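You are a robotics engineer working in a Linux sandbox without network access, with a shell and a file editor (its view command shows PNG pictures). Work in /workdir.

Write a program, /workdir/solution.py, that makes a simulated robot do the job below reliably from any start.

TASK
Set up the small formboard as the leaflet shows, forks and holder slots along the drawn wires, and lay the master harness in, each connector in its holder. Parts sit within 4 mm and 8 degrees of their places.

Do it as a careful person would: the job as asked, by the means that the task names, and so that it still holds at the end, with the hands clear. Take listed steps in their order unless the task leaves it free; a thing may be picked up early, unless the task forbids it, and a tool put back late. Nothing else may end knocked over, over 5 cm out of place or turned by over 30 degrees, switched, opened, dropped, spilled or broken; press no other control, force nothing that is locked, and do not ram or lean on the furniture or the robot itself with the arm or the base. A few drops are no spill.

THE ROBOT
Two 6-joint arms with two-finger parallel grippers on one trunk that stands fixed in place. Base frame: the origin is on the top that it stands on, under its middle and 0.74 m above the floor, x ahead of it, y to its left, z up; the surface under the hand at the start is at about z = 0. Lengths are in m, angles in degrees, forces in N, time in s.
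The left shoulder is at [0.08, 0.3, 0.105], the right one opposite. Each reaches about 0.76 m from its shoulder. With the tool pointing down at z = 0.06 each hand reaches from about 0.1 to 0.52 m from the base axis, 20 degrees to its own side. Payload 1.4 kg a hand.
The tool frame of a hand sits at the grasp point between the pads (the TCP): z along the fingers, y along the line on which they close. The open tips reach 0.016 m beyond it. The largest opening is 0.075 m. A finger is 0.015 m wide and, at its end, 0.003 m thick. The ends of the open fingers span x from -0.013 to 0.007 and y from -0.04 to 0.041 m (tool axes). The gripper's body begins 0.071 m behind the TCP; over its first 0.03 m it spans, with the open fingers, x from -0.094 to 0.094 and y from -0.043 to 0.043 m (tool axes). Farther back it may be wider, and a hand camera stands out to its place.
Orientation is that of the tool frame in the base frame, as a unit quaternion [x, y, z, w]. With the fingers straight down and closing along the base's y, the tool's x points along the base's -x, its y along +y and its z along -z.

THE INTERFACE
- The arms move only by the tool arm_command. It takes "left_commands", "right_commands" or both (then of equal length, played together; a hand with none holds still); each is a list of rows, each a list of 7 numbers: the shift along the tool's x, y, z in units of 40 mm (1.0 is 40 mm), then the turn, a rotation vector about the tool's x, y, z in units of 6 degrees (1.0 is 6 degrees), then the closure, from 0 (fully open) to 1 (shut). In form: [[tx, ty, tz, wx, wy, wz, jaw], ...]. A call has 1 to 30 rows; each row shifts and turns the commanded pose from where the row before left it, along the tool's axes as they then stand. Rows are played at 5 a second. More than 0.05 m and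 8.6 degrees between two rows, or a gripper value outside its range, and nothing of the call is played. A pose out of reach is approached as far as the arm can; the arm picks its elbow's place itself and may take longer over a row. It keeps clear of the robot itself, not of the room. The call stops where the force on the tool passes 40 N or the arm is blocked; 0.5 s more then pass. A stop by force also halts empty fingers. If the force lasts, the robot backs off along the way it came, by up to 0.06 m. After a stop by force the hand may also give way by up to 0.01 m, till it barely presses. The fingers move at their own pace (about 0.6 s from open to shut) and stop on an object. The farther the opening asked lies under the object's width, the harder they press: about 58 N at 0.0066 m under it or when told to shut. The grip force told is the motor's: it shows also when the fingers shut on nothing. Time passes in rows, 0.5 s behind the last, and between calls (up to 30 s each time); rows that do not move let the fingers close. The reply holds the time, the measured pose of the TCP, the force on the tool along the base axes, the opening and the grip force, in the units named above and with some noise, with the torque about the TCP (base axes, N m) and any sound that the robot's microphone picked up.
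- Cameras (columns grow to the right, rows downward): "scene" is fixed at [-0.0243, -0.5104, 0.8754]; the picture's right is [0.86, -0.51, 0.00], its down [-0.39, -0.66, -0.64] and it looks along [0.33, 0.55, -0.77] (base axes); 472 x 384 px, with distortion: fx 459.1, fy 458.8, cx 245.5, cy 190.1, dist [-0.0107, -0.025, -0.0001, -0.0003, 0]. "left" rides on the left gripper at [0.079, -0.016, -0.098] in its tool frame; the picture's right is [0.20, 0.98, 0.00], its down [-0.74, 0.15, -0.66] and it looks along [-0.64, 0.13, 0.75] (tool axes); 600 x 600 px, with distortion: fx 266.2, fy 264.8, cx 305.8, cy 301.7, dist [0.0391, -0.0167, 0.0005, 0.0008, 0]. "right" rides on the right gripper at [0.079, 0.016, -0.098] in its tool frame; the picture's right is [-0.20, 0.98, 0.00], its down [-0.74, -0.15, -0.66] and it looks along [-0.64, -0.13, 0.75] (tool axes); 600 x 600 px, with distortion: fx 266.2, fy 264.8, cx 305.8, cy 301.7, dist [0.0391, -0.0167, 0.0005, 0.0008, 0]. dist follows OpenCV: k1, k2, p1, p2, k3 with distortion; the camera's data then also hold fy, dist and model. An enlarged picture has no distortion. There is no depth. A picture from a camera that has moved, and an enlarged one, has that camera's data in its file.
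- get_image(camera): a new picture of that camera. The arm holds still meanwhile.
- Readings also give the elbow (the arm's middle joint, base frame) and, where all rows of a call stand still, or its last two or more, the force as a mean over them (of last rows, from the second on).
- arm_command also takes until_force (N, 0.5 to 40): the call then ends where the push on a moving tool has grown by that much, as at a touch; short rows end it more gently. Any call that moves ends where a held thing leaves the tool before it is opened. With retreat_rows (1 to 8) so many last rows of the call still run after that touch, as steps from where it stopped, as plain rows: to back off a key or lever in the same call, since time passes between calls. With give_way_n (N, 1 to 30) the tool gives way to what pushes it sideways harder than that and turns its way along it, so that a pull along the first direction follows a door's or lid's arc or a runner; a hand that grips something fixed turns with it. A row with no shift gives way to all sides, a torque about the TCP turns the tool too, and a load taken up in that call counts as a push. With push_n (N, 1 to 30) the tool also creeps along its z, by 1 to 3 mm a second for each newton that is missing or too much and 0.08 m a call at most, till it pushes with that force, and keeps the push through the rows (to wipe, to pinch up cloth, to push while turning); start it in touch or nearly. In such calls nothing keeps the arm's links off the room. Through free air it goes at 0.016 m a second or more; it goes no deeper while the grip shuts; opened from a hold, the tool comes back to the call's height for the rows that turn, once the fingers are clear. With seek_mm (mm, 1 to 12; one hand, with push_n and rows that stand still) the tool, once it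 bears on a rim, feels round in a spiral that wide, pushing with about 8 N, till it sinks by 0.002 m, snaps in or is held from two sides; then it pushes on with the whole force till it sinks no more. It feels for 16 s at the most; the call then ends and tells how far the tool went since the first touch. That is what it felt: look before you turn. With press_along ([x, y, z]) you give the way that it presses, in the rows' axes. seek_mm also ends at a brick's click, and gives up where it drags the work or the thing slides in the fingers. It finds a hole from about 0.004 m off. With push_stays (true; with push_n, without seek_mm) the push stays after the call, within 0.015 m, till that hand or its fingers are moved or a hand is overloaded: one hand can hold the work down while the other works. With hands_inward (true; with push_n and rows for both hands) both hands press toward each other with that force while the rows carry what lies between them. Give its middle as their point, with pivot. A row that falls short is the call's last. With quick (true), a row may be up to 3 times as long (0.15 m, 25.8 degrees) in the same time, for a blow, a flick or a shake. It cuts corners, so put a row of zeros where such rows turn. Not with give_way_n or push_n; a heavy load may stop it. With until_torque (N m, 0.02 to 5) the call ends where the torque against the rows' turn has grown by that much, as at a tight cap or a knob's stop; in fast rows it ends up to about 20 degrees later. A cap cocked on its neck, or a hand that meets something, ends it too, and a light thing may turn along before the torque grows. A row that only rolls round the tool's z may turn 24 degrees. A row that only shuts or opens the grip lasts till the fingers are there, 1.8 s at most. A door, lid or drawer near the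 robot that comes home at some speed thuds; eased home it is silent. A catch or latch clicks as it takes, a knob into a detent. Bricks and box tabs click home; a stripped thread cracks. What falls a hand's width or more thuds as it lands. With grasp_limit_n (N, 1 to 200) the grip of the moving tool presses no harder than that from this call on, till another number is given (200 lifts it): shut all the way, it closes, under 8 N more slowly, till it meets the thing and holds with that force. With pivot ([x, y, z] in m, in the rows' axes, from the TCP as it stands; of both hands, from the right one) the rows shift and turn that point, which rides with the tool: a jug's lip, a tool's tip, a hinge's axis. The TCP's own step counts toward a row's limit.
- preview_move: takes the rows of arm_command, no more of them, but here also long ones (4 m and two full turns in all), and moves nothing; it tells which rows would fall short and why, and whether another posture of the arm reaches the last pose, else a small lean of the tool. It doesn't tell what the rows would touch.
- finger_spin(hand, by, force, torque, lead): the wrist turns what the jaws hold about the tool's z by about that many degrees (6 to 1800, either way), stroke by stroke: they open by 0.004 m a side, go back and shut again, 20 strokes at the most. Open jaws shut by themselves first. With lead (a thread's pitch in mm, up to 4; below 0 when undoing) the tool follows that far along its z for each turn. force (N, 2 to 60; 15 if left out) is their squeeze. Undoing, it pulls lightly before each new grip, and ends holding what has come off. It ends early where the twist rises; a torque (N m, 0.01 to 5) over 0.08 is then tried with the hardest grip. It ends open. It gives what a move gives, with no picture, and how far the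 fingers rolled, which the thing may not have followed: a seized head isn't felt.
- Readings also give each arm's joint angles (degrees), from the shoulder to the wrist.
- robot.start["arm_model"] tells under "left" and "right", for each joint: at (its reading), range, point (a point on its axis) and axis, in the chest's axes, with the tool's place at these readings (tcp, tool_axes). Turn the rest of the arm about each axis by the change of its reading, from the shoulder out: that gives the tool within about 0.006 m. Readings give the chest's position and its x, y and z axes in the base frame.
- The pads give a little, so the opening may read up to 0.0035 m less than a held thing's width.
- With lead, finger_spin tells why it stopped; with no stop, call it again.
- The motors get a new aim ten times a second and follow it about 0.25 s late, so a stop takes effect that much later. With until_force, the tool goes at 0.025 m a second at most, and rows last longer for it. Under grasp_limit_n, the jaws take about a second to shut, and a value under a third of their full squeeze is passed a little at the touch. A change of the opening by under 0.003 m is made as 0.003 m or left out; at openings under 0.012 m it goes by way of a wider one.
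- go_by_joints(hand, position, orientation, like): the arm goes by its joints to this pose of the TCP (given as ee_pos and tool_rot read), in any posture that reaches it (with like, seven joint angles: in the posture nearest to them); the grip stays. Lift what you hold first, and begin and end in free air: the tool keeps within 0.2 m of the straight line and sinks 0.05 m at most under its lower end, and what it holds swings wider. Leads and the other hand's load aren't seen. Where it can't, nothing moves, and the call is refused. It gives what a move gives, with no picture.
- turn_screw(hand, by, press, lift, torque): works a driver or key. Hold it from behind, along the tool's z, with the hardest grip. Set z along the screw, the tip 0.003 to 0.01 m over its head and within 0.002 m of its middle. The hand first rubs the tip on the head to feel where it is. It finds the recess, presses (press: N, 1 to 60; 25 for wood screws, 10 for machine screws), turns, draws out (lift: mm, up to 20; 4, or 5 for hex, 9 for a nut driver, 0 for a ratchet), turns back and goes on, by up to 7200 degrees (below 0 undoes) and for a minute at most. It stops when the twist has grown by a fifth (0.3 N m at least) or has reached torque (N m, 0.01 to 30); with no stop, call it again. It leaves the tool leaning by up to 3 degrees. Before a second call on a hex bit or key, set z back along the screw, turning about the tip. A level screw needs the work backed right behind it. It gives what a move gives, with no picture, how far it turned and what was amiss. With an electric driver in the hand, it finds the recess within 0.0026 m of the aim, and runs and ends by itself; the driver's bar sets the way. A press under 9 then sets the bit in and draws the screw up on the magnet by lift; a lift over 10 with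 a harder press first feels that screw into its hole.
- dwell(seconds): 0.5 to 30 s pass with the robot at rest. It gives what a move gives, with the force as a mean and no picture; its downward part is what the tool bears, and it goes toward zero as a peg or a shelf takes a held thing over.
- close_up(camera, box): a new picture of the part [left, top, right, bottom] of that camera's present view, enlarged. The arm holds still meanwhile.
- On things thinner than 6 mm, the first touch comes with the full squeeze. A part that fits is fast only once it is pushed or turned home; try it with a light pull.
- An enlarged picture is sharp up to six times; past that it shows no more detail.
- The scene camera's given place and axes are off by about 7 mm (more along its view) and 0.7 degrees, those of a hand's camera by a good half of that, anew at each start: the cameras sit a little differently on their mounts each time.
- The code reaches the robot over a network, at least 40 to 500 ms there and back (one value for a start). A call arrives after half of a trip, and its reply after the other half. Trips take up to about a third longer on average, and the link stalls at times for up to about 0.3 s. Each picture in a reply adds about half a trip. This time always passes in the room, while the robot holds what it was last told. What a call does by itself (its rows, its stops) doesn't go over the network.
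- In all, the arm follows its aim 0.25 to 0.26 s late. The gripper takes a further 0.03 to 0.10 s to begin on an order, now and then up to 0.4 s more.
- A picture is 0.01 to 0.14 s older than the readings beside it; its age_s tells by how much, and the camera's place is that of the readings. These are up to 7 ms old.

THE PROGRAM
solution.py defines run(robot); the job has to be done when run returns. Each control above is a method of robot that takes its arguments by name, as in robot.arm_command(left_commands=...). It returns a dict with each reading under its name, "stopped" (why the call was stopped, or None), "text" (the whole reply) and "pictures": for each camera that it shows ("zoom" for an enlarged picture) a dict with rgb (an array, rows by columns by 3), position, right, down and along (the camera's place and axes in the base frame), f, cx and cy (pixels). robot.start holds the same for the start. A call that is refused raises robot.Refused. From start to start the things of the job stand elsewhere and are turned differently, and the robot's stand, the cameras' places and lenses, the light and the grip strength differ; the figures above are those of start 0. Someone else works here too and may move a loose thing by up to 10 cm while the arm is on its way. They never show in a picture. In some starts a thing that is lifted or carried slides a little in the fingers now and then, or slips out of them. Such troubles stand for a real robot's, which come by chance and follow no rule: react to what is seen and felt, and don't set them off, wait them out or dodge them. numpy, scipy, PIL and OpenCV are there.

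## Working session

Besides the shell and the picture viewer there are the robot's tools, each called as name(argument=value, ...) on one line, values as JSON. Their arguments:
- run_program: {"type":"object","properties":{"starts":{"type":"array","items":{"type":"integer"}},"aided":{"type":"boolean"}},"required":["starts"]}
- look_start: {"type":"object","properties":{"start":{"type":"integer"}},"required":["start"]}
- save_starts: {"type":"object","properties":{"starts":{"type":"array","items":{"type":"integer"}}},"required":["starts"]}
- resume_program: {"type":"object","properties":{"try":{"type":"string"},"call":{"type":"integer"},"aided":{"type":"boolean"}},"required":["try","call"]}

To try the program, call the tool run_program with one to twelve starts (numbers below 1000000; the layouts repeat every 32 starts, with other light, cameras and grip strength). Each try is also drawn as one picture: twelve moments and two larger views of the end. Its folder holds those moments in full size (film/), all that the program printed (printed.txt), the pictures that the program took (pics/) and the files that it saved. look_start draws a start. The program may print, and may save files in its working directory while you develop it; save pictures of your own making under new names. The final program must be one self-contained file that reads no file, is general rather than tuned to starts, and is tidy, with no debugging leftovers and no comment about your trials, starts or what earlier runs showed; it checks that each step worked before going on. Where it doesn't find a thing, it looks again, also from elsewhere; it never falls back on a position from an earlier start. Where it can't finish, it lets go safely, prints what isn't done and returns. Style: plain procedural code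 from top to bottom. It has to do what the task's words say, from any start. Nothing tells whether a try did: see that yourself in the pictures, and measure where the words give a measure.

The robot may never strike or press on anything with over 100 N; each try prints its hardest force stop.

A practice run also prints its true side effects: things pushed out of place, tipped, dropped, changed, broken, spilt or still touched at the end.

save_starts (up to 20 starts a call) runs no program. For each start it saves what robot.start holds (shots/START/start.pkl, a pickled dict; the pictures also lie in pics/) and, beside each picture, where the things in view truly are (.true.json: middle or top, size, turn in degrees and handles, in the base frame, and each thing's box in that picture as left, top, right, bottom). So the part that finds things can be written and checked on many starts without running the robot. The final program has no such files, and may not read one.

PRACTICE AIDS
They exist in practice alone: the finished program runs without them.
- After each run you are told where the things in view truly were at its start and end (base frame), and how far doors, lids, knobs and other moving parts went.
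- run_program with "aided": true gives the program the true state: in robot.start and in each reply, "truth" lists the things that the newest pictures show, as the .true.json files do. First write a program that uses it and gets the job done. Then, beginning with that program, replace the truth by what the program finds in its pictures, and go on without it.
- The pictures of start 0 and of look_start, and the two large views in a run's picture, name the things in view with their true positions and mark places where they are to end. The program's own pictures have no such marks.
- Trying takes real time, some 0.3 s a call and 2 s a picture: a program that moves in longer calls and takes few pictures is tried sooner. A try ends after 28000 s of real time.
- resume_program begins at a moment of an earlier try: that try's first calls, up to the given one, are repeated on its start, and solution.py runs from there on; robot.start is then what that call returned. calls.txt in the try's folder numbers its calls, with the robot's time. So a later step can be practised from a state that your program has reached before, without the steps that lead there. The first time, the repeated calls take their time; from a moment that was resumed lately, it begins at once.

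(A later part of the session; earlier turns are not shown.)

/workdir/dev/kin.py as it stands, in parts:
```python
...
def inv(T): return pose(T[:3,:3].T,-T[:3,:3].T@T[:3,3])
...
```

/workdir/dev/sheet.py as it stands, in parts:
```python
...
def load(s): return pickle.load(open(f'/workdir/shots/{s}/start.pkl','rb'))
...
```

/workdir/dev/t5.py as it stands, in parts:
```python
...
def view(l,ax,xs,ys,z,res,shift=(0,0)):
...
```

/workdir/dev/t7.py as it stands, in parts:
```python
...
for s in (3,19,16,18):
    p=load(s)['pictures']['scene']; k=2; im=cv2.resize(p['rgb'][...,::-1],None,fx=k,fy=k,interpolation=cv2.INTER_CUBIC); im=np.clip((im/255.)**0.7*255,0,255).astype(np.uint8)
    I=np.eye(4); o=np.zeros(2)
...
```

View /workdir/dev/v/m.png

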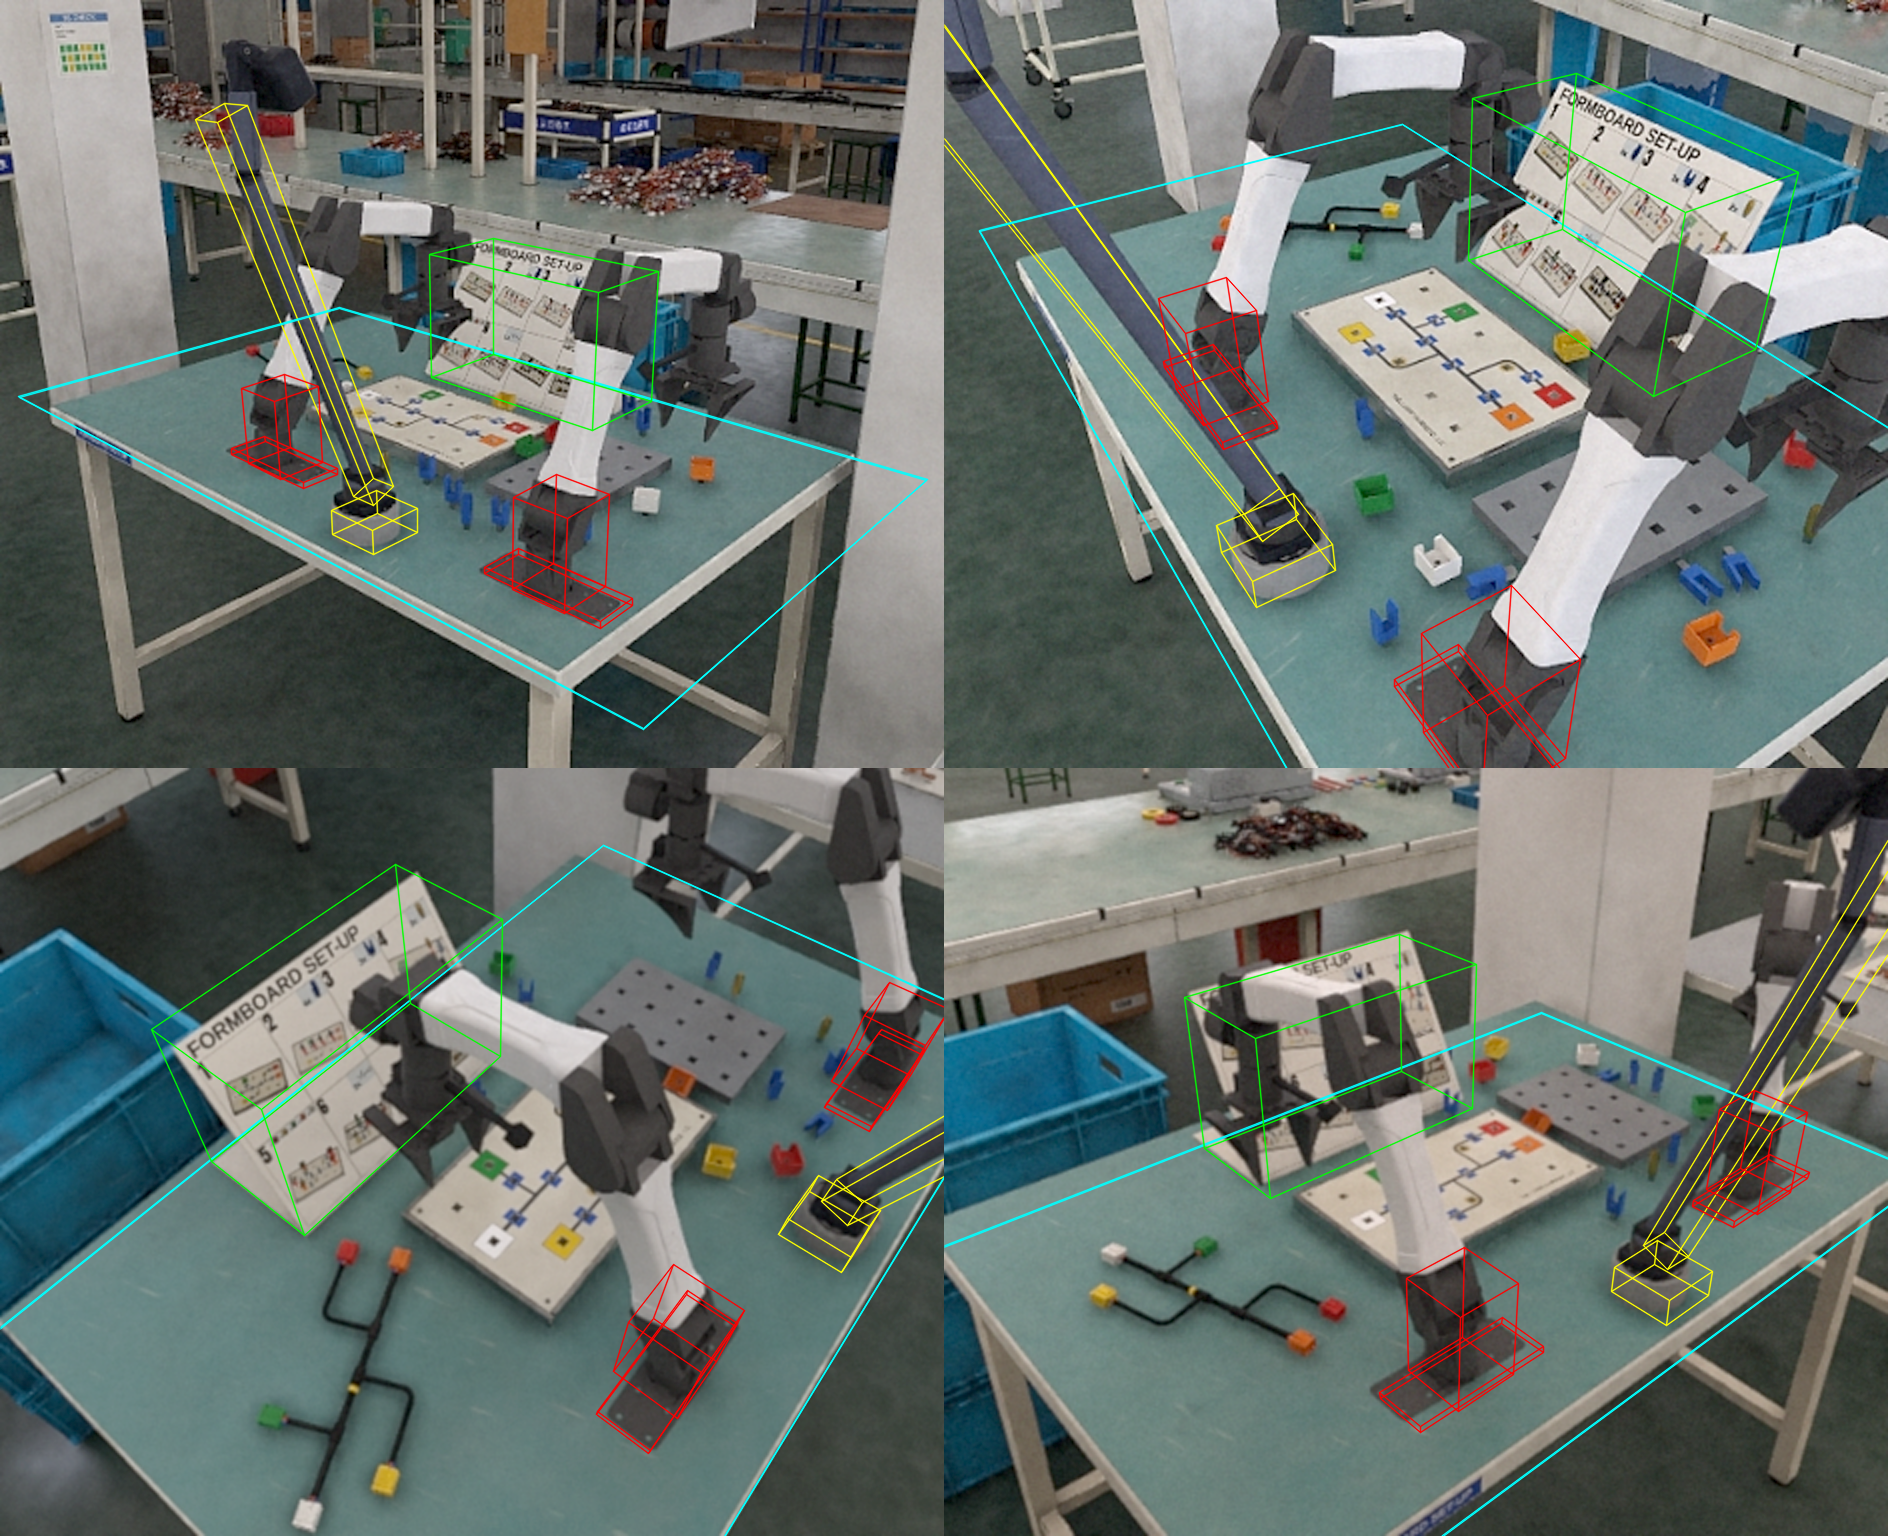

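```bash
df -h /workdir | tail -1; du -sh /workdir/runs; cd /workdir/dev/src; cat > 01_head.py <<'E'
"""Set up the formboard as its leaflet shows and lay the master harness in.

Both arms first calibrate themselves on the drawing of the board. The hand cameras then find every
part by fitting its shape to the edges in the pictures. A planner picks grasps that clear everything
nearby, by way of a free hole where a part has to be stood up or passed to the other hand. Each part
is measured again in the fingers before it is put in, and looked at afterwards.

Lengths are in metres and angles in radians; tables of sizes are in millimetres. A pose is a 4 x 4
matrix, and a twist is a shift followed by a rotation vector.
"""
import itertools
from types import SimpleNamespace as Record

import cv2
import numpy as np
from scipy.spatial import ConvexHull
from scipy.spatial.transform import Rotation

MM = 0.001
DEG = np.pi / 180
X, Y, Z = 0, 1, 2
UP = np.array([0.0, 0.0, 1.0])


# ---------------------------------------------------------------- poses

def shift(x=0.0, y=0.0, z=0.0):
    x, y, z = np.broadcast_arrays(x, y, z)
    pose = np.tile(np.eye(4), x.shape + (1, 1))
    pose[..., 0, 3], pose[..., 1, 3], pose[..., 2, 3] = x, y, z
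    return pose


def turn(axis, angle):
    i, j = (axis + 1) % 3, (axis + 2) % 3
    pose = np.tile(np.eye(4), np.shape(angle) + (1, 1))
    pose[..., i, i] = pose[..., j, j] = np.cos(angle)
    pose[..., j, i] = np.sin(angle)
    pose[..., i, j] = -np.sin(angle)
    return pose


def inverse(pose):
    result = np.array(pose, float)
    result[..., :3, :3] = np.swapaxes(pose[..., :3, :3], -1, -2)
    result[..., :3, 3] = -np.einsum("...ji,...j->...i", pose[..., :3, :3], pose[..., :3, 3])
    return result


def from_twist(twist):
    twist = np.array(twist, float)
    pose = shift(twist[..., 0], twist[..., 1], twist[..., 2])
    turns = Rotation.from_rotvec(twist[..., 3:].reshape(-1, 3)).as_matrix()
    pose[..., :3, :3] = turns.reshape(twist.shape[:-1] + (3, 3))
    return pose


def to_twist(pose):
    turns = Rotation.from_matrix(pose[..., :3, :3].reshape(-1, 3, 3)).as_rotvec()
    return np.concatenate([pose[..., :3, 3], turns.reshape(pose.shape[:-2] + (3,))], -1)


def twist_map(pose):
    """The matrix that takes a small twist from the axes of this pose to the outer axes."""
    rotation = pose[:3, :3]
    return np.block([[rotation, np.cross(pose[:3, 3], rotation.T).T], [np.zeros((3, 3)), rotation]])


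def carry(pose, points):
    return np.asarray(points) @ np.swapaxes(pose[..., :3, :3], -1, -2) + pose[..., None, :3, 3]


def carry_point(pose, point):
    return pose[..., :3, :3] @ np.asarray(point, float) + pose[..., :3, 3]


def length(vectors):
    return np.linalg.norm(vectors, axis=-1)


def unit(vectors):
    return vectors / np.maximum(length(vectors), 1e-12)[..., None]


def pose_gap(first, second):
    """The distance and the angle between two poses."""
    twist = to_twist(inverse(first) @ second)
    return length(twist[..., :3]), length(twist[..., 3:])


def heading(pose):
    return np.arctan2(pose[..., 1, 0], pose[..., 0, 0])


def spread(distance, angle):
    """The covariance of a pose that is uncertain by this distance and this angle."""
    return np.diag(np.concatenate([np.ones(3) * distance, np.ones(3) * angle]) ** 2)


def grid(*axes):
    return np.stack(np.meshgrid(*axes, indexing="ij"), -1).reshape(-1, len(axes)).T


def points_along(start, end, step):
    count = max(1, int(round(length(np.subtract(end, start)) / step)))
    return start + np.outer((np.arange(count) + 0.5) / count, np.subtract(end, start))
E
cat > 02_arm.py <<'E'


# ---------------------------------------------------------------- the arms

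SIDES = ("left", "right")
ARM_BASE = {"left": shift(0.06, 0.3, 0.105), "right": shift(0.06, -0.3, 0.105)}
SHOULDER, UPPER_ARM, FOREARM, WRIST, ELBOW_BEND = 0.02, 0.264, 0.2523, 0.0741, 13.76 * DEG
HAND = shift(0.0439, 0, 0.166)
JOINTS_LOW = np.array([-140, -84, 28, -85, -72, -114]) * DEG
JOINTS_HIGH = np.array([140, 114, 168, 85, 72, 114]) * DEG
FULL_OPENING = 0.075

# What calibration finds for an arm: joint offsets, twists of its base and its camera, and sag.
OFFSETS, BASE_TWIST, CAMERA_TWIST, SAG = slice(0, 6), slice(6, 12), slice(12, 18), slice(18, 22)
ERROR_SIZES = np.array([3 * DEG] * 6 + [0.03, 0.03, 0.01] + [1.2 * DEG, 1.2 * DEG, 3 * DEG]
                       + [5 * MM] * 3 + [0.5 * DEG] * 3 + [0.1 * DEG, 0.2 * DEG, 0.6 * DEG, 0.8 * DEG])
NO_ERRORS = np.zeros(len(ERROR_SIZES))


def joint_errors(joints, errors):
    """How far the joints truly lie from their readings: an offset, and sag under gravity."""
    upper, fore, tool = np.moveaxis(np.cumsum(joints[..., 1:4], -1), -1, 0)
    wrist = 8.8 * np.sin(tool) * (WRIST + 0.06 * np.cos(joints[..., 4]))
    elbow = wrist + 17.7 * FOREARM * np.sin(fore - ELBOW_BEND)
    shoulder = elbow + 28.4 * UPPER_ARM * np.sin(upper)
    swing = 0.53 * np.sin(joints[..., 4]) * np.cos(tool)
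    sag = errors[..., SAG] * np.stack([shoulder, elbow, wrist, swing], -1)
    return errors[..., OFFSETS] + np.pad(sag, [(0, 0)] * (sag.ndim - 1) + [(1, 1)])


def link_poses(side, joints, errors):
    """The poses of the upper arm, the forearm, the wrist and the tool."""
    q = np.moveaxis(joints + joint_errors(joints, errors), -1, 0)
    base = ARM_BASE[side] @ from_twist(errors[..., BASE_TWIST])
    upper = base @ turn(Z, q[0]) @ shift(SHOULDER) @ turn(Y, q[1])
    fore = upper @ shift(z=UPPER_ARM) @ turn(Y, q[2] - ELBOW_BEND)
    wrist = fore @ shift(z=FOREARM) @ turn(Y, q[3] + ELBOW_BEND)
    return upper, fore, wrist, wrist @ shift(z=WRIST) @ turn(X, q[4]) @ turn(Z, q[5]) @ HAND


def tool_pose(side, joints, errors):
    return link_poses(side, joints, errors)[-1]


def solve_joints(side, tool, errors):
    """The joint readings that bring the tool to this pose; NaN where it is too far."""
    hand = inverse(ARM_BASE[side] @ from_twist(errors[BASE_TWIST])) @ tool @ inverse(HAND)
    x, y, z = np.moveaxis(hand[..., :3, 3], -1, 0)
    yaw = np.arctan2(y, x)
    local = turn(Z, -yaw) @ hand
    pitch = np.arctan2(local[..., 0, 2], local[..., 2, 2]) % (2 * np.pi)
    out, up = np.hypot(x, y) - SHOULDER - WRIST * np.sin(pitch), z - WRIST * np.cos(pitch)
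    cosine = (out ** 2 + up ** 2 - UPPER_ARM ** 2 - FOREARM ** 2) / (2 * UPPER_ARM * FOREARM)
    elbow = np.arccos(np.where(np.abs(cosine) <= 1, cosine, np.nan))
    upper = np.arctan2(out, up) - np.arctan2(FOREARM * np.sin(elbow), UPPER_ARM + FOREARM * np.cos(elbow))
    joints = np.stack([yaw, upper, elbow + ELBOW_BEND, pitch - upper - elbow - ELBOW_BEND,
                       np.arcsin(np.clip(-local[..., 1, 2], -1, 1)),
                       np.arctan2(local[..., 1, 0], local[..., 1, 1])], -1)
    return joints - joint_errors(joints - errors[OFFSETS], errors)


def joint_room(joints):
    """The angle left to the nearest end of a joint's range; below zero where out of reach."""
    room = np.minimum(joints - JOINTS_LOW, JOINTS_HIGH - joints).min(-1)
    return np.nan_to_num(room, nan=-1.0)


def read_tool(reply, side):
    pose = shift(*reply[side + "_ee_pos"])
    pose[:3, :3] = Rotation.from_quat(reply[side + "_tool_rot"]).as_matrix()
    return pose


def read_camera(picture):
    pose = shift(*picture["position"])
    axes = np.column_stack([picture["right"], picture["down"], picture["along"]])
    pose[:3, :3] = Rotation.from_matrix(axes).as_matrix()
    return pose


def new_arm(start, side):
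    picture = start["pictures"][side]
    return Record(side=side, errors=NO_ERRORS.copy(), opening=start[side + "_width"], load=None,
                  mount=inverse(read_tool(start, side)) @ read_camera(picture),
                  joints=solve_joints(side, read_tool(start, side), NO_ERRORS),
                  lens=Record(f=picture["f"], centre=np.array([picture["cx"], picture["cy"]]),
                              size=picture["rgb"].shape[0]),
                  gain=None, calibrated=False)


def tool_of(arm, joints=None):
    return tool_pose(arm.side, arm.joints if joints is None else joints, arm.errors)


def mount_of(arm):
    return arm.mount @ from_twist(arm.errors[CAMERA_TWIST])


def joints_for(arm, tool):
    return solve_joints(arm.side, tool, arm.errors)
E
cat > 03_shapes.py <<'E'


# ---------------------------------------------------------------- shapes

def loft(*levels):
    """The corners of a convex piece from level rectangles (z, x from, x to, y from, y to)."""
    return np.array([(x, y, z) for z, x0, x1, y0, y1 in levels for x in (x0, x1) for y in (y0, y1)]) * MM


def lathe(*levels):
    """The corners of a convex round piece from level circles (z, radius)."""
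    angles = np.arange(24) * 15 * DEG
    return np.array([(r * np.cos(a), r * np.sin(a), z) for z, r in levels for a in angles]) * MM


def mirrored(piece):
    return [piece, piece * [1, -1, 1]]


def piece_planes(pieces):
    """The bounding planes of convex pieces, padded to one array."""
    planes = [np.unique(ConvexHull(piece).equations.round(7), axis=0) for piece in pieces]
    most = max(len(rows) for rows in planes)
    return np.array([np.vstack([rows] + [rows[:1]] * (most - len(rows))) for rows in planes])


def solid(body, peg=(), step=1.2 * MM):
    """A shape made of convex pieces, with points along its edges and the two faces at each."""
    pieces = list(body) + list(peg)
    planes = piece_planes(pieces)
    rows = []
    for index, piece in enumerate(pieces):
        hull = ConvexHull(piece)
        for face, corner in itertools.product(range(len(hull.simplices)), range(3)):
            other = hull.neighbors[face, corner]
            normals = hull.equations[[face, other], :3]
            start, end = piece[np.delete(hull.simplices[face], corner)]
            if other > face and normals[0] @ normals[1] < 0.9995:
                rows += [[*point, *unit(end - start), *normals.ravel(), index < len(body)]
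                         for point in points_along(start, end, step)]
    rows = np.array(rows)
    points, along, first, second = (rows[:, i:i + 3] for i in (0, 3, 6, 9))
    covered = np.zeros(len(rows), bool)
    for normal, other in ((first, second), (second, first)):
        inward = -unit(other - normal * np.sum(normal * other, 1)[:, None])
        probe = points + (0.05 * normal + 0.15 * inward) * MM
        covered |= (np.einsum("nk,pfk->npf", probe, planes[..., :3]) + planes[..., 3]).max(2).min(1) < 0
    free = ~covered
    return Record(pieces=pieces, body=list(body), planes=planes, points=points[free], along=along[free],
                  first=first[free], second=second[free], signed=rows[free, 12] > 0)


def drawing(lines, step=2.5):
    """A flat shape from lines (x, y, x, y, signed) that are darker on their left where signed."""
    rows = []
    for x0, y0, x1, y1, signed in lines:
        start, end = np.array([x0, y0, 0.0]), np.array([x1, y1, 0.0])
        rows += [[*point * MM, *unit(end - start), signed] for point in points_along(start, end, step)]
    rows = np.array(rows)
    return Record(planes=None, points=rows[:, :3], along=rows[:, 3:6], signed=rows[:, 6] > 0)


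def frame_lines(x, y, half_x, half_y, signed=True, corner=1.0, dark_inside=True):
    lines = [(x - half_x + corner, y - half_y, x + half_x - corner, y - half_y),
             (x + half_x, y - half_y + corner, x + half_x, y + half_y - corner),
             (x + half_x - corner, y + half_y, x - half_x + corner, y + half_y),
             (x - half_x, y + half_y - corner, x - half_x, y - half_y + corner)]
    return [(line if dark_inside else line[2:] + line[:2]) + (signed,) for line in lines]


def stroke_lines(x0, y0, x1, y1, half_width):
    dx, dy = unit(np.array([y1 - y0, x0 - x1], float)) * half_width
    return [(x0 + dx, y0 + dy, x1 + dx, y1 + dy, True), (x1 - dx, y1 - dy, x0 - dx, y0 - dy, True)]


def box(pose, low, high):
    """An obstacle: a box between two corners (in mm) in the axes of a pose."""
    low, high = np.multiply(low, MM), np.multiply(high, MM)
    return Record(pose=pose @ shift(*(low + high) / 2), half=(high - low) / 2)


# The board, in its own axes: x along the trunk from white to orange, z up from its top.
# A place is (kind, x, y, the heading of the wire or of the holder's slot), in the leaflet's steps.
STEPS = [[("fork", -115, 0, 0), ("fork", -35, 0, 0), ("fork", 30, 0, 0), ("fork", 112, 0, 0)],
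         [("fork", -70, 38, 90), ("fork", -55, -70, 0), ("fork", 108, 70, 0)],
         [("post", 74, 56, 0), ("post", -14, -56, 0)],
         [("green", -70, 80, -90), ("red", 155, 70, 180), ("white", -160, 0, 0),
          ("orange", 160, 0, 180), ("yellow", -105, -70, 0)]]
PLACES = [place for step in STEPS for place in step]
HOLDERS = [place[0] for place in STEPS[3]]
SPARE_HOLES = [(-150, 70), (-10, 70), (70, -60), (140, -70)]
BOARD_TOP, BOARD_HALF = 22.0, (201.0, 121.0)
BLOCK_TOP, BLOCK_HALF = 21.0, (140.0, 88.0)
BLOCK_HOLES = [(x, y) for x in (-112, -56, 0, 56, 112) for y in (-58, 0, 58)]
LEAFLET_WIDTH, LEAFLET_HEIGHT, LEAFLET_DEPTH, LEAFLET_SLOPE = 420.0, 297.0, 193.0, 62 * DEG
HOLE_HALF, PEG_LENGTH = 6.2, 14.0


def board_drawing():
    lines = frame_lines(0, 0, 195, 115, dark_inside=False)
    for kind, x, y, angle in PLACES:
        if kind != "post":
            half = (8.95, 13.9) if kind == "fork" else (21.2, 19.2)
            lines += frame_lines(x, y, *(half[::-1] if angle % 180 else half))
    for start, end in [(-137, -126), (-104, -74), (-66, -46), (-24, -4), (4, 19), (41, 56), (64, 101), (123, 137)]:
        lines += stroke_lines(start, 0, end, 0, 3.3)
    for branch in [(-70, 5, -70, 27), (-70, 49, -70, 57), (0, -5, 0, -46), (60, 5, 60, 46), (82, 70, 97, 70),
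                   (119, 70, 132, 70), (-22, -70, -44, -70), (-66, -70, -82, -70)]:
        lines += stroke_lines(*branch, 2.62)
    return drawing(lines)


def block_drawing():
    lines = frame_lines(0, 0, *BLOCK_HALF, signed=False)
    for x, y in BLOCK_HOLES:
        lines += frame_lines(x, y, HOLE_HALF, HOLE_HALF, signed=False, corner=2.0)
    return drawing(lines, 2.0)


BOARD, BLOCK = board_drawing(), block_drawing()

# The fingers, in tool axes: their far edge and their thickness from the tip back.
FINGER_Z = np.array([16.0, -11.0, -31.0, -43.0, -51.0, -66.0])
FINGER_BACK = np.array([-6.5, -31.5, -50.0, -70.0, -96.0, -96.0])
FINGER_THICK = np.array([3.0, 7.5, 16.8, 22.3, 26.0, 26.0])
FINGER_FRONT = 6.5


def finger_pieces(opening):
    inner = opening / 2 / MM
    levels = [(z, back, FINGER_FRONT, inner, inner + thick)
              for z, back, thick in zip(FINGER_Z, FINGER_BACK, FINGER_THICK)]
    return [piece for pair in zip(levels, levels[1:]) for piece in mirrored(loft(*pair))]


def gripper_pieces(opening):
    reach = max(opening / 2 / MM + 26, 43)
    return finger_pieces(opening) + [loft((-63, -96, 8, -reach, reach), (-86, -96, 8, -43, 43)),
                                     loft((-86, -75, -13, -31, 31), (-190, -75, -13, -31, 31))]
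E
cat > 04_vision.py <<'E'


# ---------------------------------------------------------------- pictures

CREAM = np.array([190.0, 183.0, 166.0])


def take_picture(job, arm, point=None, size=None):
    """A picture from a hand's camera: its whole view, or enlarged to this size around a point."""
    lens, corner, width = arm.lens, np.zeros(2), arm.lens.size
    if point is not None:
        local = carry_point(inverse(tool_of(arm) @ mount_of(arm)), point)
        width = np.clip(lens.f * size * length(local) / local[2] ** 2, lens.size / 6, lens.size)
        corner = np.clip(lens.centre + lens.f * local[:2] / local[2] - width / 2, 0, lens.size - width)
    frame = [int(value) for value in (*corner, *(corner.astype(int) + int(width)))]
    shot = job.robot.close_up(camera=arm.side, box=frame)["pictures"]["zoom"]
    arm.joints = solve_joints(arm.side, read_camera(shot) @ inverse(arm.mount), NO_ERRORS)
    return Record(arm=arm, joints=arm.joints, opening=arm.opening, rgb=shot["rgb"], f=shot["f"],
                  centre=np.array([shot["cx"], shot["cy"]]) - 0.5)


def camera_of(picture):
    return tool_of(picture.arm, picture.joints) @ mount_of(picture.arm)


def balanced(picture):
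    """The picture, smoothed, with the colours set so that the board looks cream."""
    gain = 1.0 if picture.arm.gain is None else picture.arm.gain
    return cv2.GaussianBlur(picture.rgb.astype(np.float32), (0, 0), 0.8) * np.float32(gain)


def project(view, points):
    """The pixels of points that are given in the camera's axes."""
    return view.centre + view.f * points[..., :2] / np.maximum(points[..., 2:], 0.005)


def pixel_rays(view, pixels):
    return np.concatenate([(pixels - view.centre) / view.f, np.ones(np.shape(pixels)[:-1] + (1,))], -1)


def point_at_height(picture, pixels, height):
    camera = camera_of(picture)
    rays = pixel_rays(picture, pixels) @ camera[:3, :3].T
    return camera[:3, 3] + rays * ((camera[2, 3] - height) / np.maximum(-rays[..., 2:], 0.01))


def sample(image, pixels, outside=0.0):
    pixels = np.clip(pixels, -9000, 9000).astype(np.float32)
    flat = pixels.reshape(-1, pixels.shape[-2], 2)
    values = cv2.remap(image, flat, None, cv2.INTER_LINEAR, borderValue=(outside,) * 4)
    return values.reshape(pixels.shape[:-1] + image.shape[2:])


def outline(picture, pose, pieces, margin=0):
    """The mask of convex pieces whose pose is given in the camera's axes, grown by some pixels."""
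    mask = np.zeros(picture.rgb.shape[:2], np.uint8)
    for piece in pieces:
        local = carry(pose, piece)
        if local[:, 2].max() > 0.01:
            pixels = np.clip(project(picture, local), -8000, 8000)
            cv2.fillConvexPoly(mask, cv2.convexHull((pixels * 8).round().astype(np.int32)), 1, shift=3)
    return grown(mask, margin)


def grown(mask, margin):
    return cv2.distanceTransform((mask == 0).astype(np.uint8), cv2.DIST_L2, 3) <= margin


def box_corners(obstacle):
    return carry(obstacle.pose, np.array(list(itertools.product(*zip(-obstacle.half, obstacle.half)))))


def gripper_mask(picture, margin):
    """Where the camera's own gripper is in a picture; the margin is a length at the fingers."""
    return outline(picture, inverse(mount_of(picture.arm)), gripper_pieces(picture.opening), margin * picture.f / 0.125)


def sight_blocked(eye, points, obstacles):
    """Whether a box stands between the eye and each point; both may be arrays."""
    blocked = np.zeros(np.broadcast_shapes(np.shape(eye), np.shape(points))[:-1], bool)
    for obstacle in obstacles:
        start = (points - obstacle.pose[:3, 3]) @ obstacle.pose[:3, :3]
        way = (eye - points) @ obstacle.pose[:3, :3] + 1e-12
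        first, second = (-obstacle.half - start) / way, (obstacle.half - start) / way
        enter, leave = np.minimum(first, second).max(-1), np.maximum(first, second).min(-1)
        blocked |= np.maximum(enter, 0) < np.minimum(leave, 1)
    return blocked


# ---------------------------------------------------------------- fitting shapes to edges

def visible_edges(shape, pose):
    """The edge points of a shape that the camera sees: their indices, the way out, and their sign."""
    eye = inverse(pose)[:3, 3]
    if shape.planes is None:
        return np.arange(len(shape.points)), np.cross(shape.along, UP), shape.signed
    to_eye = unit(eye - shape.points)
    first, second = np.sum(shape.first * to_eye, 1), np.sum(shape.second * to_eye, 1)
    contour = first * second < 0
    crease = (np.minimum(first, second) > 0.12) & (np.sum(shape.first * shape.second, 1) < 0.9)
    index = np.flatnonzero(contour | crease)
    bulge = unit(shape.first[index] + shape.second[index])
    out = unit(np.cross(shape.along[index], to_eye[index]))
    out *= np.where(np.sum(out * bulge, 1) < 0, -1, 1)[:, None]
    start = shape.points[index] + np.where(contour[index, None], 0.25 * out, 0.1 * bulge) * MM
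    height = np.einsum("nk,pfk->npf", start, shape.planes[..., :3]) + shape.planes[..., 3]
    slope = np.einsum("nk,pfk->npf", to_eye[index], shape.planes[..., :3]) + 1e-12
    enter = np.where(slope < 0, -height / slope, -np.inf).max(2)
    leave = np.where(slope > 0, -height / slope, np.inf).min(2)
    crossed = enter < leave
    seen = ~(crossed & (leave > 0)).any(1)
    on_outline = contour[index] & ~crossed[:, :len(shape.body)].any(1) & shape.signed[index]
    return index[seen], out[seen], on_outline[seen]


def edge_view(picture, signed_image, hidden=None, obstacles=()):
    """What a fit needs of a picture. Signed edges rise outward in the signed image, from 0 to 1."""
    image = np.dstack([np.log(balanced(picture) + 25), signed_image]).astype(np.float32)
    if hidden is not None:
        image[hidden] = np.nan
    return Record(image=image, f=picture.f, centre=picture.centre, camera=camera_of(picture), obstacles=obstacles)


def measure_edges(view, shape, pose, reach):
    """Look across each visible edge of the shape for the edge in the picture, this many pixels far."""
    local = inverse(view.camera) @ pose
    index, out, signed = visible_edges(shape, local)
    points, along = shape.points[index], shape.along[index]
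    in_camera = carry(local, points)
    pixels = project(view, in_camera)
    tangent = unit(project(view, carry(local, points + 1e-4 * along)) - pixels)
    normal = np.column_stack([tangent[:, 1], -tangent[:, 0]])
    normal *= np.sign(np.sum(normal * (project(view, carry(local, points + 1e-4 * out)) - pixels), 1))[:, None]
    keep = (in_camera[:, 2] > 0.03) & np.isfinite(sample(view.image, pixels[None], np.nan)[0, :, 3])
    keep &= ~sight_blocked(view.camera[:3, 3], carry(pose, points), view.obstacles)
    if keep.sum() < 8:
        return None
    points, pixels, normal, tangent, signed = (a[keep] for a in (points, pixels, normal, tangent, signed))
    steps = np.arange(-np.ceil(reach) - 2, np.ceil(reach) + 2.5)
    across = pixels[:, None] + normal[:, None] * steps[:, None]
    profile = sum(sample(view.image, across + side * tangent[:, None], np.nan) for side in (-1.5, 0, 1.5)) / 3
    change = np.nan_to_num(profile[:, 2:] - profile[:, :-2])
    strength = np.where(signed[:, None], change[..., 3] * 4, length(change[..., :3]) * 6)
    peak = (strength[:, 1:-1] >= strength[:, :-2]) & (strength[:, 1:-1] >= strength[:, 2:])
    appeal = peak * np.minimum(strength[:, 1:-1], 1.5) * (1 - 0.6 * (steps[2:-2] / (reach + 1)) ** 2)
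    best = appeal.argmax(1)
    before, at, after = (strength[np.arange(len(best)), best + k] for k in range(3))
    offset = steps[best + 2] + np.clip(0.5 * (before - after) / np.minimum(before - 2 * at + after, -1e-6), -1, 1)
    weight = np.clip((at - 0.2) / 0.5, 0, 1) * (appeal.max(1) > 0)
    return Record(points=points, normal=normal, pixels=pixels, found=pixels + normal * offset[:, None],
                  offset=offset, weight=weight, signed=signed)


def edge_equations(view, edges, pose, scale):
    """The normal equations that pull the shape's edges onto those found, for a twist of the shape."""
    local = inverse(view.camera) @ pose
    points = carry(local, edges.points)
    miss = np.sum((edges.found - project(view, points)) * edges.normal, 1)
    depth = np.maximum(points[:, 2:], 0.005)
    pull = np.column_stack([edges.normal, -np.sum(edges.normal * points[:, :2] / depth, 1)]) * view.f / depth
    pull = pull @ local[:3, :3]
    jacobian = np.hstack([pull, np.cross(edges.points, pull)])
    weight = edges.weight * np.where(edges.signed, 1.0, 0.5) / (1 + (miss / scale) ** 2) ** 2 / 4
    return jacobian.T @ (jacobian * weight[:, None]), jacobian.T @ (weight * miss)


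def fit_shape(view, shape, pose, covariance, reaches, prior=None):
    """Fit the pose of a shape to a picture, held to a prior pose (the first guess, if none is given).

    The result has the pose, its covariance, what the picture alone tells of it, and the share of the
    shape's edges that the picture shows. It is None if the shape is out of sight.
    """
    prior, stiffness = pose if prior is None else prior, np.linalg.inv(covariance)
    for reach in reaches:
        edges = measure_edges(view, shape, pose, reach)
        if edges is None:
            return None
        for narrowing in (1.0, 0.5, 0.35):
            information, pull = edge_equations(view, edges, pose, max(reach * narrowing, 1.0))
            pull += stiffness @ to_twist(inverse(pose) @ prior)
            pose = pose @ from_twist(np.linalg.solve(information + stiffness, pull))
    edges = measure_edges(view, shape, pose, 2)
    if edges is None:
        return None
    edges.matched = edges.weight * np.exp(-(edges.offset / 1.8) ** 2)
    return Record(pose=pose, information=information, covariance=np.linalg.inv(information + stiffness),
                  edges=edges, match=edges.matched.mean(), count=edges.matched.sum())
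E
cat > 06_clear.py <<'E'


# ---------------------------------------------------------------- keeping clear

ROBOT_BOXES = [box(np.eye(4), (-50, -50, 0), (50, 50, 42)), box(np.eye(4), (-36, -36, 0), (36, 36, 90)),
               box(shift(z=0.07) @ turn(Y, -20 * DEG), (-26, -26, 0), (26, 26, 700))]
TABLE = box(np.eye(4), (-2000, -2000, -100), (2000, 2000, 0))
ROOM = [box(np.eye(4), (745, -2000, 0), (900, 2000, 900)), box(np.eye(4), (-900, -900, 0), (900, -720, 900))]


def ball_row(start, end, radius, step):
    return [(*point, radius) for point in np.linspace(start, end, int(length(np.subtract(end, start)) / step) + 2)]


def finger_balls():
    """Balls (x, y, z, radius) that fill one finger whose inner face is at y = 0, and points on its edges."""
    balls, z = [], FINGER_Z[0] - 1.5
    while z > FINGER_Z[-1]:
        radius, back = np.interp(-z, -FINGER_Z, FINGER_THICK) / 2, np.interp(-z, -FINGER_Z, FINGER_BACK)
        step = max(4.0, 1.2 * radius)
        balls += ball_row((back + 1.4 * radius, radius, z), (FINGER_FRONT - radius, radius, z), radius, step)
        z -= step
    for face, edge in itertools.product((0, 1), (FINGER_BACK, np.full(6, FINGER_FRONT))):
        corners = np.column_stack([edge, face * FINGER_THICK, FINGER_Z])
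        balls += [ball for pair in zip(corners, corners[1:]) for ball in ball_row(*pair, 0.0, 8.0)]
    return np.unique(np.array(balls), axis=0) * MM


FINGER_BALLS = finger_balls()
PALM_BALLS = np.array([ball for y in (-34, -11, 11, 34) for ball in ball_row((-86, y, -77), (-2, y, -77), 15, 17)]
                      + ball_row((-44, 0, -105), (-44, 0, -175), 35, 20) + [(-84, 0, -100, 24)]
                      + ball_row((-10, 0, -122), (65, 0, -117), 14, 12)) * MM
LINK_BALLS = [np.array(rows) * MM for rows in (
    ball_row((0, 0, 110), (0, 0, 264), 48, 40),
    ball_row((-30, 0, 50), (0, 0, 252), 46, 40),
    ball_row((0, 0, 0), (0, 0, 74), 42, 40) + ball_row((-30, 0, 35), (-70, 0, 72), 46, 30))]


def hand_balls(arm, opening):
    finger = FINGER_BALLS + [0, opening / 2, 0, 0]
    camera = [*(arm.mount[:3, 3] + [5 * MM, 0, -9 * MM]), 21 * MM]
    return np.vstack([finger, finger * [1, -1, 1, 1], PALM_BALLS, camera])


def box_clearance(centres, radii, obstacles):
    """For each set of balls, how far it stays from the boxes (up to 30 mm; below zero inside)."""
    clearance = np.full(centres.shape[:-2], 0.03)
    centres = centres.astype(np.float32)
    low, high = (centres - radii[:, None]).min(-2) - 0.03, (centres + radii[:, None]).max(-2) + 0.03
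    for obstacle in obstacles:
        middle, extent = obstacle.pose[:3, 3], np.abs(obstacle.pose[:3, :3]) @ obstacle.half
        near = np.all((middle + extent > low) & (middle - extent < high), -1)
        if near.any():
            local = np.abs((centres[near] - np.float32(middle)) @ np.float32(obstacle.pose[:3, :3]))
            x, y, z = np.moveaxis(local - np.float32(obstacle.half), -1, 0)
            outside = np.sqrt(np.maximum(x, 0) ** 2 + np.maximum(y, 0) ** 2 + np.maximum(z, 0) ** 2)
            distance = outside + np.minimum(np.maximum(np.maximum(x, y), z), 0)
            clearance[near] = np.minimum(clearance[near], (distance - radii).min(-1))
    return clearance


def arm_clearance(arm, joints, obstacles, opening, load=None):
    """For each posture, how far the arm and what it carries (balls) stay from the boxes and from itself."""
    links = link_poses(arm.side, joints, arm.errors)
    hand = hand_balls(arm, opening)
    hand = hand if load is None else np.vstack([hand, load])
    centres = carry(links[3], hand[:, :3])
    clearance = box_clearance(centres, hand[:, 3], obstacles)
    limbs = np.concatenate([carry(link, balls[:, :3]) for link, balls in zip(links, LINK_BALLS)], -2)
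    others = [obstacle for obstacle in obstacles if getattr(obstacle, "side", None) != arm.side]
    clearance = np.minimum(clearance, box_clearance(limbs, np.vstack(LINK_BALLS)[:, 3], others))
    for link, (low, high) in zip(links, [((-42, -42, 0), (42, 42, 264)), ((-55, -36, 0), (30, 36, 215))]):
        own = box_clearance(carry(inverse(link) @ links[3], hand[:, :3]), hand[:, 3], [box(np.eye(4), low, high)])
        clearance = np.minimum(clearance, own)
    return clearance


def base_boxes(arm):
    base = ARM_BASE[arm.side] @ shift(*arm.errors[BASE_TWIST][:2], -0.105)
    boxes = [box(base, (-39, -103, 0), (39, 103, 16)), box(base, (-46, -50, 0), (56, 50, 145))]
    for obstacle in boxes:
        obstacle.side = arm.side
    return boxes


def arm_boxes(arm):
    upper, fore, wrist, tool = link_poses(arm.side, arm.joints, arm.errors)
    return [box(upper, (-55, -55, 0), (55, 55, 315)), box(fore, (-85, -50, -40), (50, 50, 300)),
            box(wrist, (-115, -50, -40), (50, 50, 120)), box(tool, (-105, -75, -170), (15, 75, 25)),
            box(tool, (0, -40, -140), (110, 40, -85))]


def plate_boxes(job):
    return [box(pose, (-half[0], -half[1], -top), (*half, 0))
            for pose, half, top in ((job.board, BOARD_HALF, BOARD_TOP), (job.block, BLOCK_HALF, BLOCK_TOP))
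            if pose is not None]


def leaflet_boxes(job):
    """The leaflet and its stand; as long as it isn't found, all the room where it may be."""
    if job.leaflet is None:
        return [box(shift(0.48) @ turn(Y, 90 * DEG - LEAFLET_SLOPE), (0, -300, 0), (200, 600, 310))]
    half = LEAFLET_WIDTH / 2 + 3
    return [box(job.leaflet @ turn(X, LEAFLET_SLOPE), (-half, 0, -25), (half, LEAFLET_HEIGHT + 8, 3)),
            box(job.leaflet, (-half, 0, 0), (half, LEAFLET_DEPTH + 3, 7)),
            box(job.leaflet, (-half + 20, 120, 0), (half - 20, LEAFLET_DEPTH + 3, 220))]


def standing_boxes(job, arm):
    """What stands tall around an arm: the leaflet and the rest of the robot."""
    other = job.arms["left" if arm.side == "right" else "right"]
    return ROBOT_BOXES + base_boxes(arm) + base_boxes(other) + arm_boxes(other) + leaflet_boxes(job)


def thing_boxes(things):
    return [box(thing.pose, low, high) for thing in things for low, high in KINDS[thing.kind].boxes]


def obstacles_for(job, arm, without=()):
    things = [thing for thing in job.things if not any(thing is other for other in without)]
    return [TABLE] + ROOM + standing_boxes(job, arm) + plate_boxes(job) + thing_boxes(things)


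def airspace_for(job, arm):
    """Obstacles for travel: the hand also keeps above anything that could stand on the table."""
    ceiling = 64 if arm.calibrated else 82
    return [box(np.eye(4), (-2000, -2000, -100), (2000, 2000, ceiling))] + ROOM + standing_boxes(job, arm)
E
cat > 07_move.py <<'E'


# ---------------------------------------------------------------- moving

TRAVEL_MARGIN = 5 * MM


def play(job, arm, rows, **options):
    """Play rows (twists of the tool) with the arm's present opening; return why it stopped, if it did."""
    closure = float(np.clip(1 - arm.opening / FULL_OPENING, 0, 1))
    rows = [[*(row[:3] / 0.04).tolist(), *(row[3:] / (6 * DEG)).tolist(), closure] for row in np.array(rows)]
    for first in range(0, len(rows), 30):
        job.reply = job.robot.arm_command(**{arm.side + "_commands": rows[first:first + 30]}, **options)
        arm.joints = solve_joints(arm.side, read_tool(job.reply, arm.side), NO_ERRORS)
        if job.reply["stopped"]:
            return job.reply["stopped"]
    return None


def rows_through(arm, postures, speed):
    """Rows that lead along a dense list of postures, at a share of the top speed and with soft ends."""
    poses = tool_pose(arm.side, postures, NO_ERRORS)
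    distance, angle = pose_gap(poses[:-1], poses[1:])
    effort = np.max([distance / 0.04, angle / (7 * DEG), np.abs(np.diff(postures, axis=0)).max(1) / (10 * DEG)], 0)
    progress = np.concatenate([[0], np.cumsum(effort + 1e-9)])
    count = int(np.ceil(progress[-1] / speed + 1.0))
    pace = np.cumsum(np.minimum(1, np.minimum(np.arange(count) + 1, count - np.arange(count)) / 2))
    stops = np.concatenate([[0], pace / pace[-1] * progress[-1]])
    joints = np.column_stack([np.interp(stops, progress, column) for column in postures.T])
    poses = tool_pose(arm.side, joints, NO_ERRORS)
    return list(to_twist(inverse(poses[:-1]) @ poses[1:]))


def joint_line(*postures):
    legs = [np.linspace(a, b, int(np.abs(b - a).max() / (2 * DEG)) + 2)[1:] for a, b in zip(postures, postures[1:])]
    return np.vstack([postures[0]] + legs)


def straight_line(arm, goal, start=None):
    """The postures that take the tool straight to a pose."""
    start = tool_of(arm) if start is None else start
    twist = to_twist(inverse(start) @ goal)
    count = int(max(length(twist[:3]) / (4 * MM), length(twist[3:]) / (2 * DEG))) + 2
    return joints_for(arm, start @ from_twist(np.outer(np.linspace(0, 1, count), twist)))


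def load_balls(arm):
    if arm.load is None:
        return None
    balls = KINDS[arm.load.kind].balls
    return np.column_stack([carry(arm.load.in_hand, balls[:, :3]), balls[:, 3]])


def find_path(job, arm, goal, obstacles):
    """Postures from the present one to the goal that keep clear, or come no nearer than the ends are."""
    def clearance(postures):
        return arm_clearance(arm, postures, obstacles, max(arm.opening, job.reply[arm.side + "_width"]), load_balls(arm))

    def is_free(*corners):
        path = joint_line(*corners)
        from_start, from_goal = np.abs(path - arm.joints).max(1), np.abs(path - goal).max(1)
        needed = np.minimum(TRAVEL_MARGIN, np.minimum(ends[0] + 0.03 * from_start, ends[1] + 0.03 * from_goal) - MM)
        return all(np.all(clearance(path[part]) >= needed[part]) for part in (np.s_[2::4], np.s_[:]))

    def raised(joints):
        return [np.clip(joints + np.array([0, -lift, -lift * fold, lift * (1 + fold) / 2, 0, 0]) * DEG,
                        JOINTS_LOW, JOINTS_HIGH) for lift, fold in ((8, 0), (10, 1), (22, 0), (8, 3), (40, -0.4))]

    ends = clearance(np.array([arm.joints, goal]))
    if is_free(arm.joints, goal):
        return joint_line(arm.joints, goal)
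    starts = [joints for joints in raised(arm.joints) if is_free(arm.joints, joints)] + [arm.joints]
    goals = [joints for joints in raised(goal) if is_free(joints, goal)] + [goal]
    for first, last in itertools.product(starts, goals):
        if is_free(first, last):
            return joint_line(arm.joints, first, last, goal)
    for attempt in range(300):
        first, last = starts[job.random.integers(len(starts))], goals[job.random.integers(len(goals))]
        between = (first + last) / 2 + job.random.normal(0, (15 + attempt / 6) * DEG, 6)
        between = np.clip(between, JOINTS_LOW, JOINTS_HIGH)
        if 95 * DEG < between[1:4].sum() < 235 * DEG and is_free(first, between, last):
            return joint_line(arm.joints, first, between, last, goal)
    return None


def travel(job, arm, goal, obstacles=None):
    """Go to a posture through free air; return whether the arm got there."""
    path = find_path(job, arm, goal, airspace_for(job, arm) if obstacles is None else obstacles)
    if path is None:
        return False
    stopped = play(job, arm, rows_through(arm, path, 1.0 if arm.load is None else 0.7) + [np.zeros(6)] * 2)
    return not stopped and pose_gap(tool_of(arm), tool_of(arm, goal))[0] < 0.015


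def set_opening(job, arm, opening, **options):
    arm.opening = opening
    play(job, arm, [np.zeros(6)] * 3, **options)
    return job.reply[arm.side + "_width"]


def park(job, arm):
    outward = 1 if arm.side == "left" else -1
    goal = np.array([20 * outward, -35, 110, 80, 0, 0]) * DEG
    return np.abs(arm.joints - goal).max() < 5 * DEG or travel(job, arm, goal)


def use_arm(job, arm):
    """Make room for an arm by parking the other one."""
    for other in job.arms.values():
        if other is not arm and other.load is None:
            park(job, other)


# ---------------------------------------------------------------- choosing viewpoints

def viewpoints(job, arm, point, distances=(0.16, 0.3), count=1500):
    """Free postures from which the camera sees a point clear of the fingers, with the ways to the camera."""
    draw = job.random.uniform
    rays = unit(np.column_stack([draw(-0.45, 0.45, count), draw(-0.85, -0.3, count), np.ones(count)]))
    bearing = np.arctan2(*(point - ARM_BASE[arm.side][:3, 3])[1::-1])
    tools = (turn(Z, bearing + draw(-115, 115, count) * DEG) @ turn(Y, draw(120, 205, count) * DEG)
             @ turn(X, draw(-35, 35, count) * DEG))
    aims = carry(mount_of(arm), rays * draw(*distances, count)[:, None])
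    tools[:, :3, 3] = point - np.einsum("nij,nj->ni", tools[:, :3, :3], aims)
    joints = joints_for(arm, tools)
    eyes = (tools @ mount_of(arm))[:, :3, 3]
    keep = (joint_room(joints) > 2 * DEG) & (unit(eyes - point)[:, 2] > 0.5)
    keep &= ~sight_blocked(eyes, point + 0.01 * UP, standing_boxes(job, arm))
    joints, eyes = joints[keep], eyes[keep]
    keep = arm_clearance(arm, joints, airspace_for(job, arm), arm.opening, load_balls(arm)) > TRAVEL_MARGIN + 3 * MM
    return joints[keep], eyes[keep] - point


def joint_travel(arm, joints):
    return np.abs((joints - arm.joints) * [2, 2, 2, 1, 1, 1]).max(-1)


def go_to_best(job, arm, postures, costs):
    """Travel to the cheapest posture that can be reached; return its index, or None."""
    for index in np.argsort(costs)[:4]:
        if travel(job, arm, postures[index]):
            return index
    return None
E
```

```text
/dev/vda        252G  2.0G   80G   3% /
502M	/workdir/runs
```

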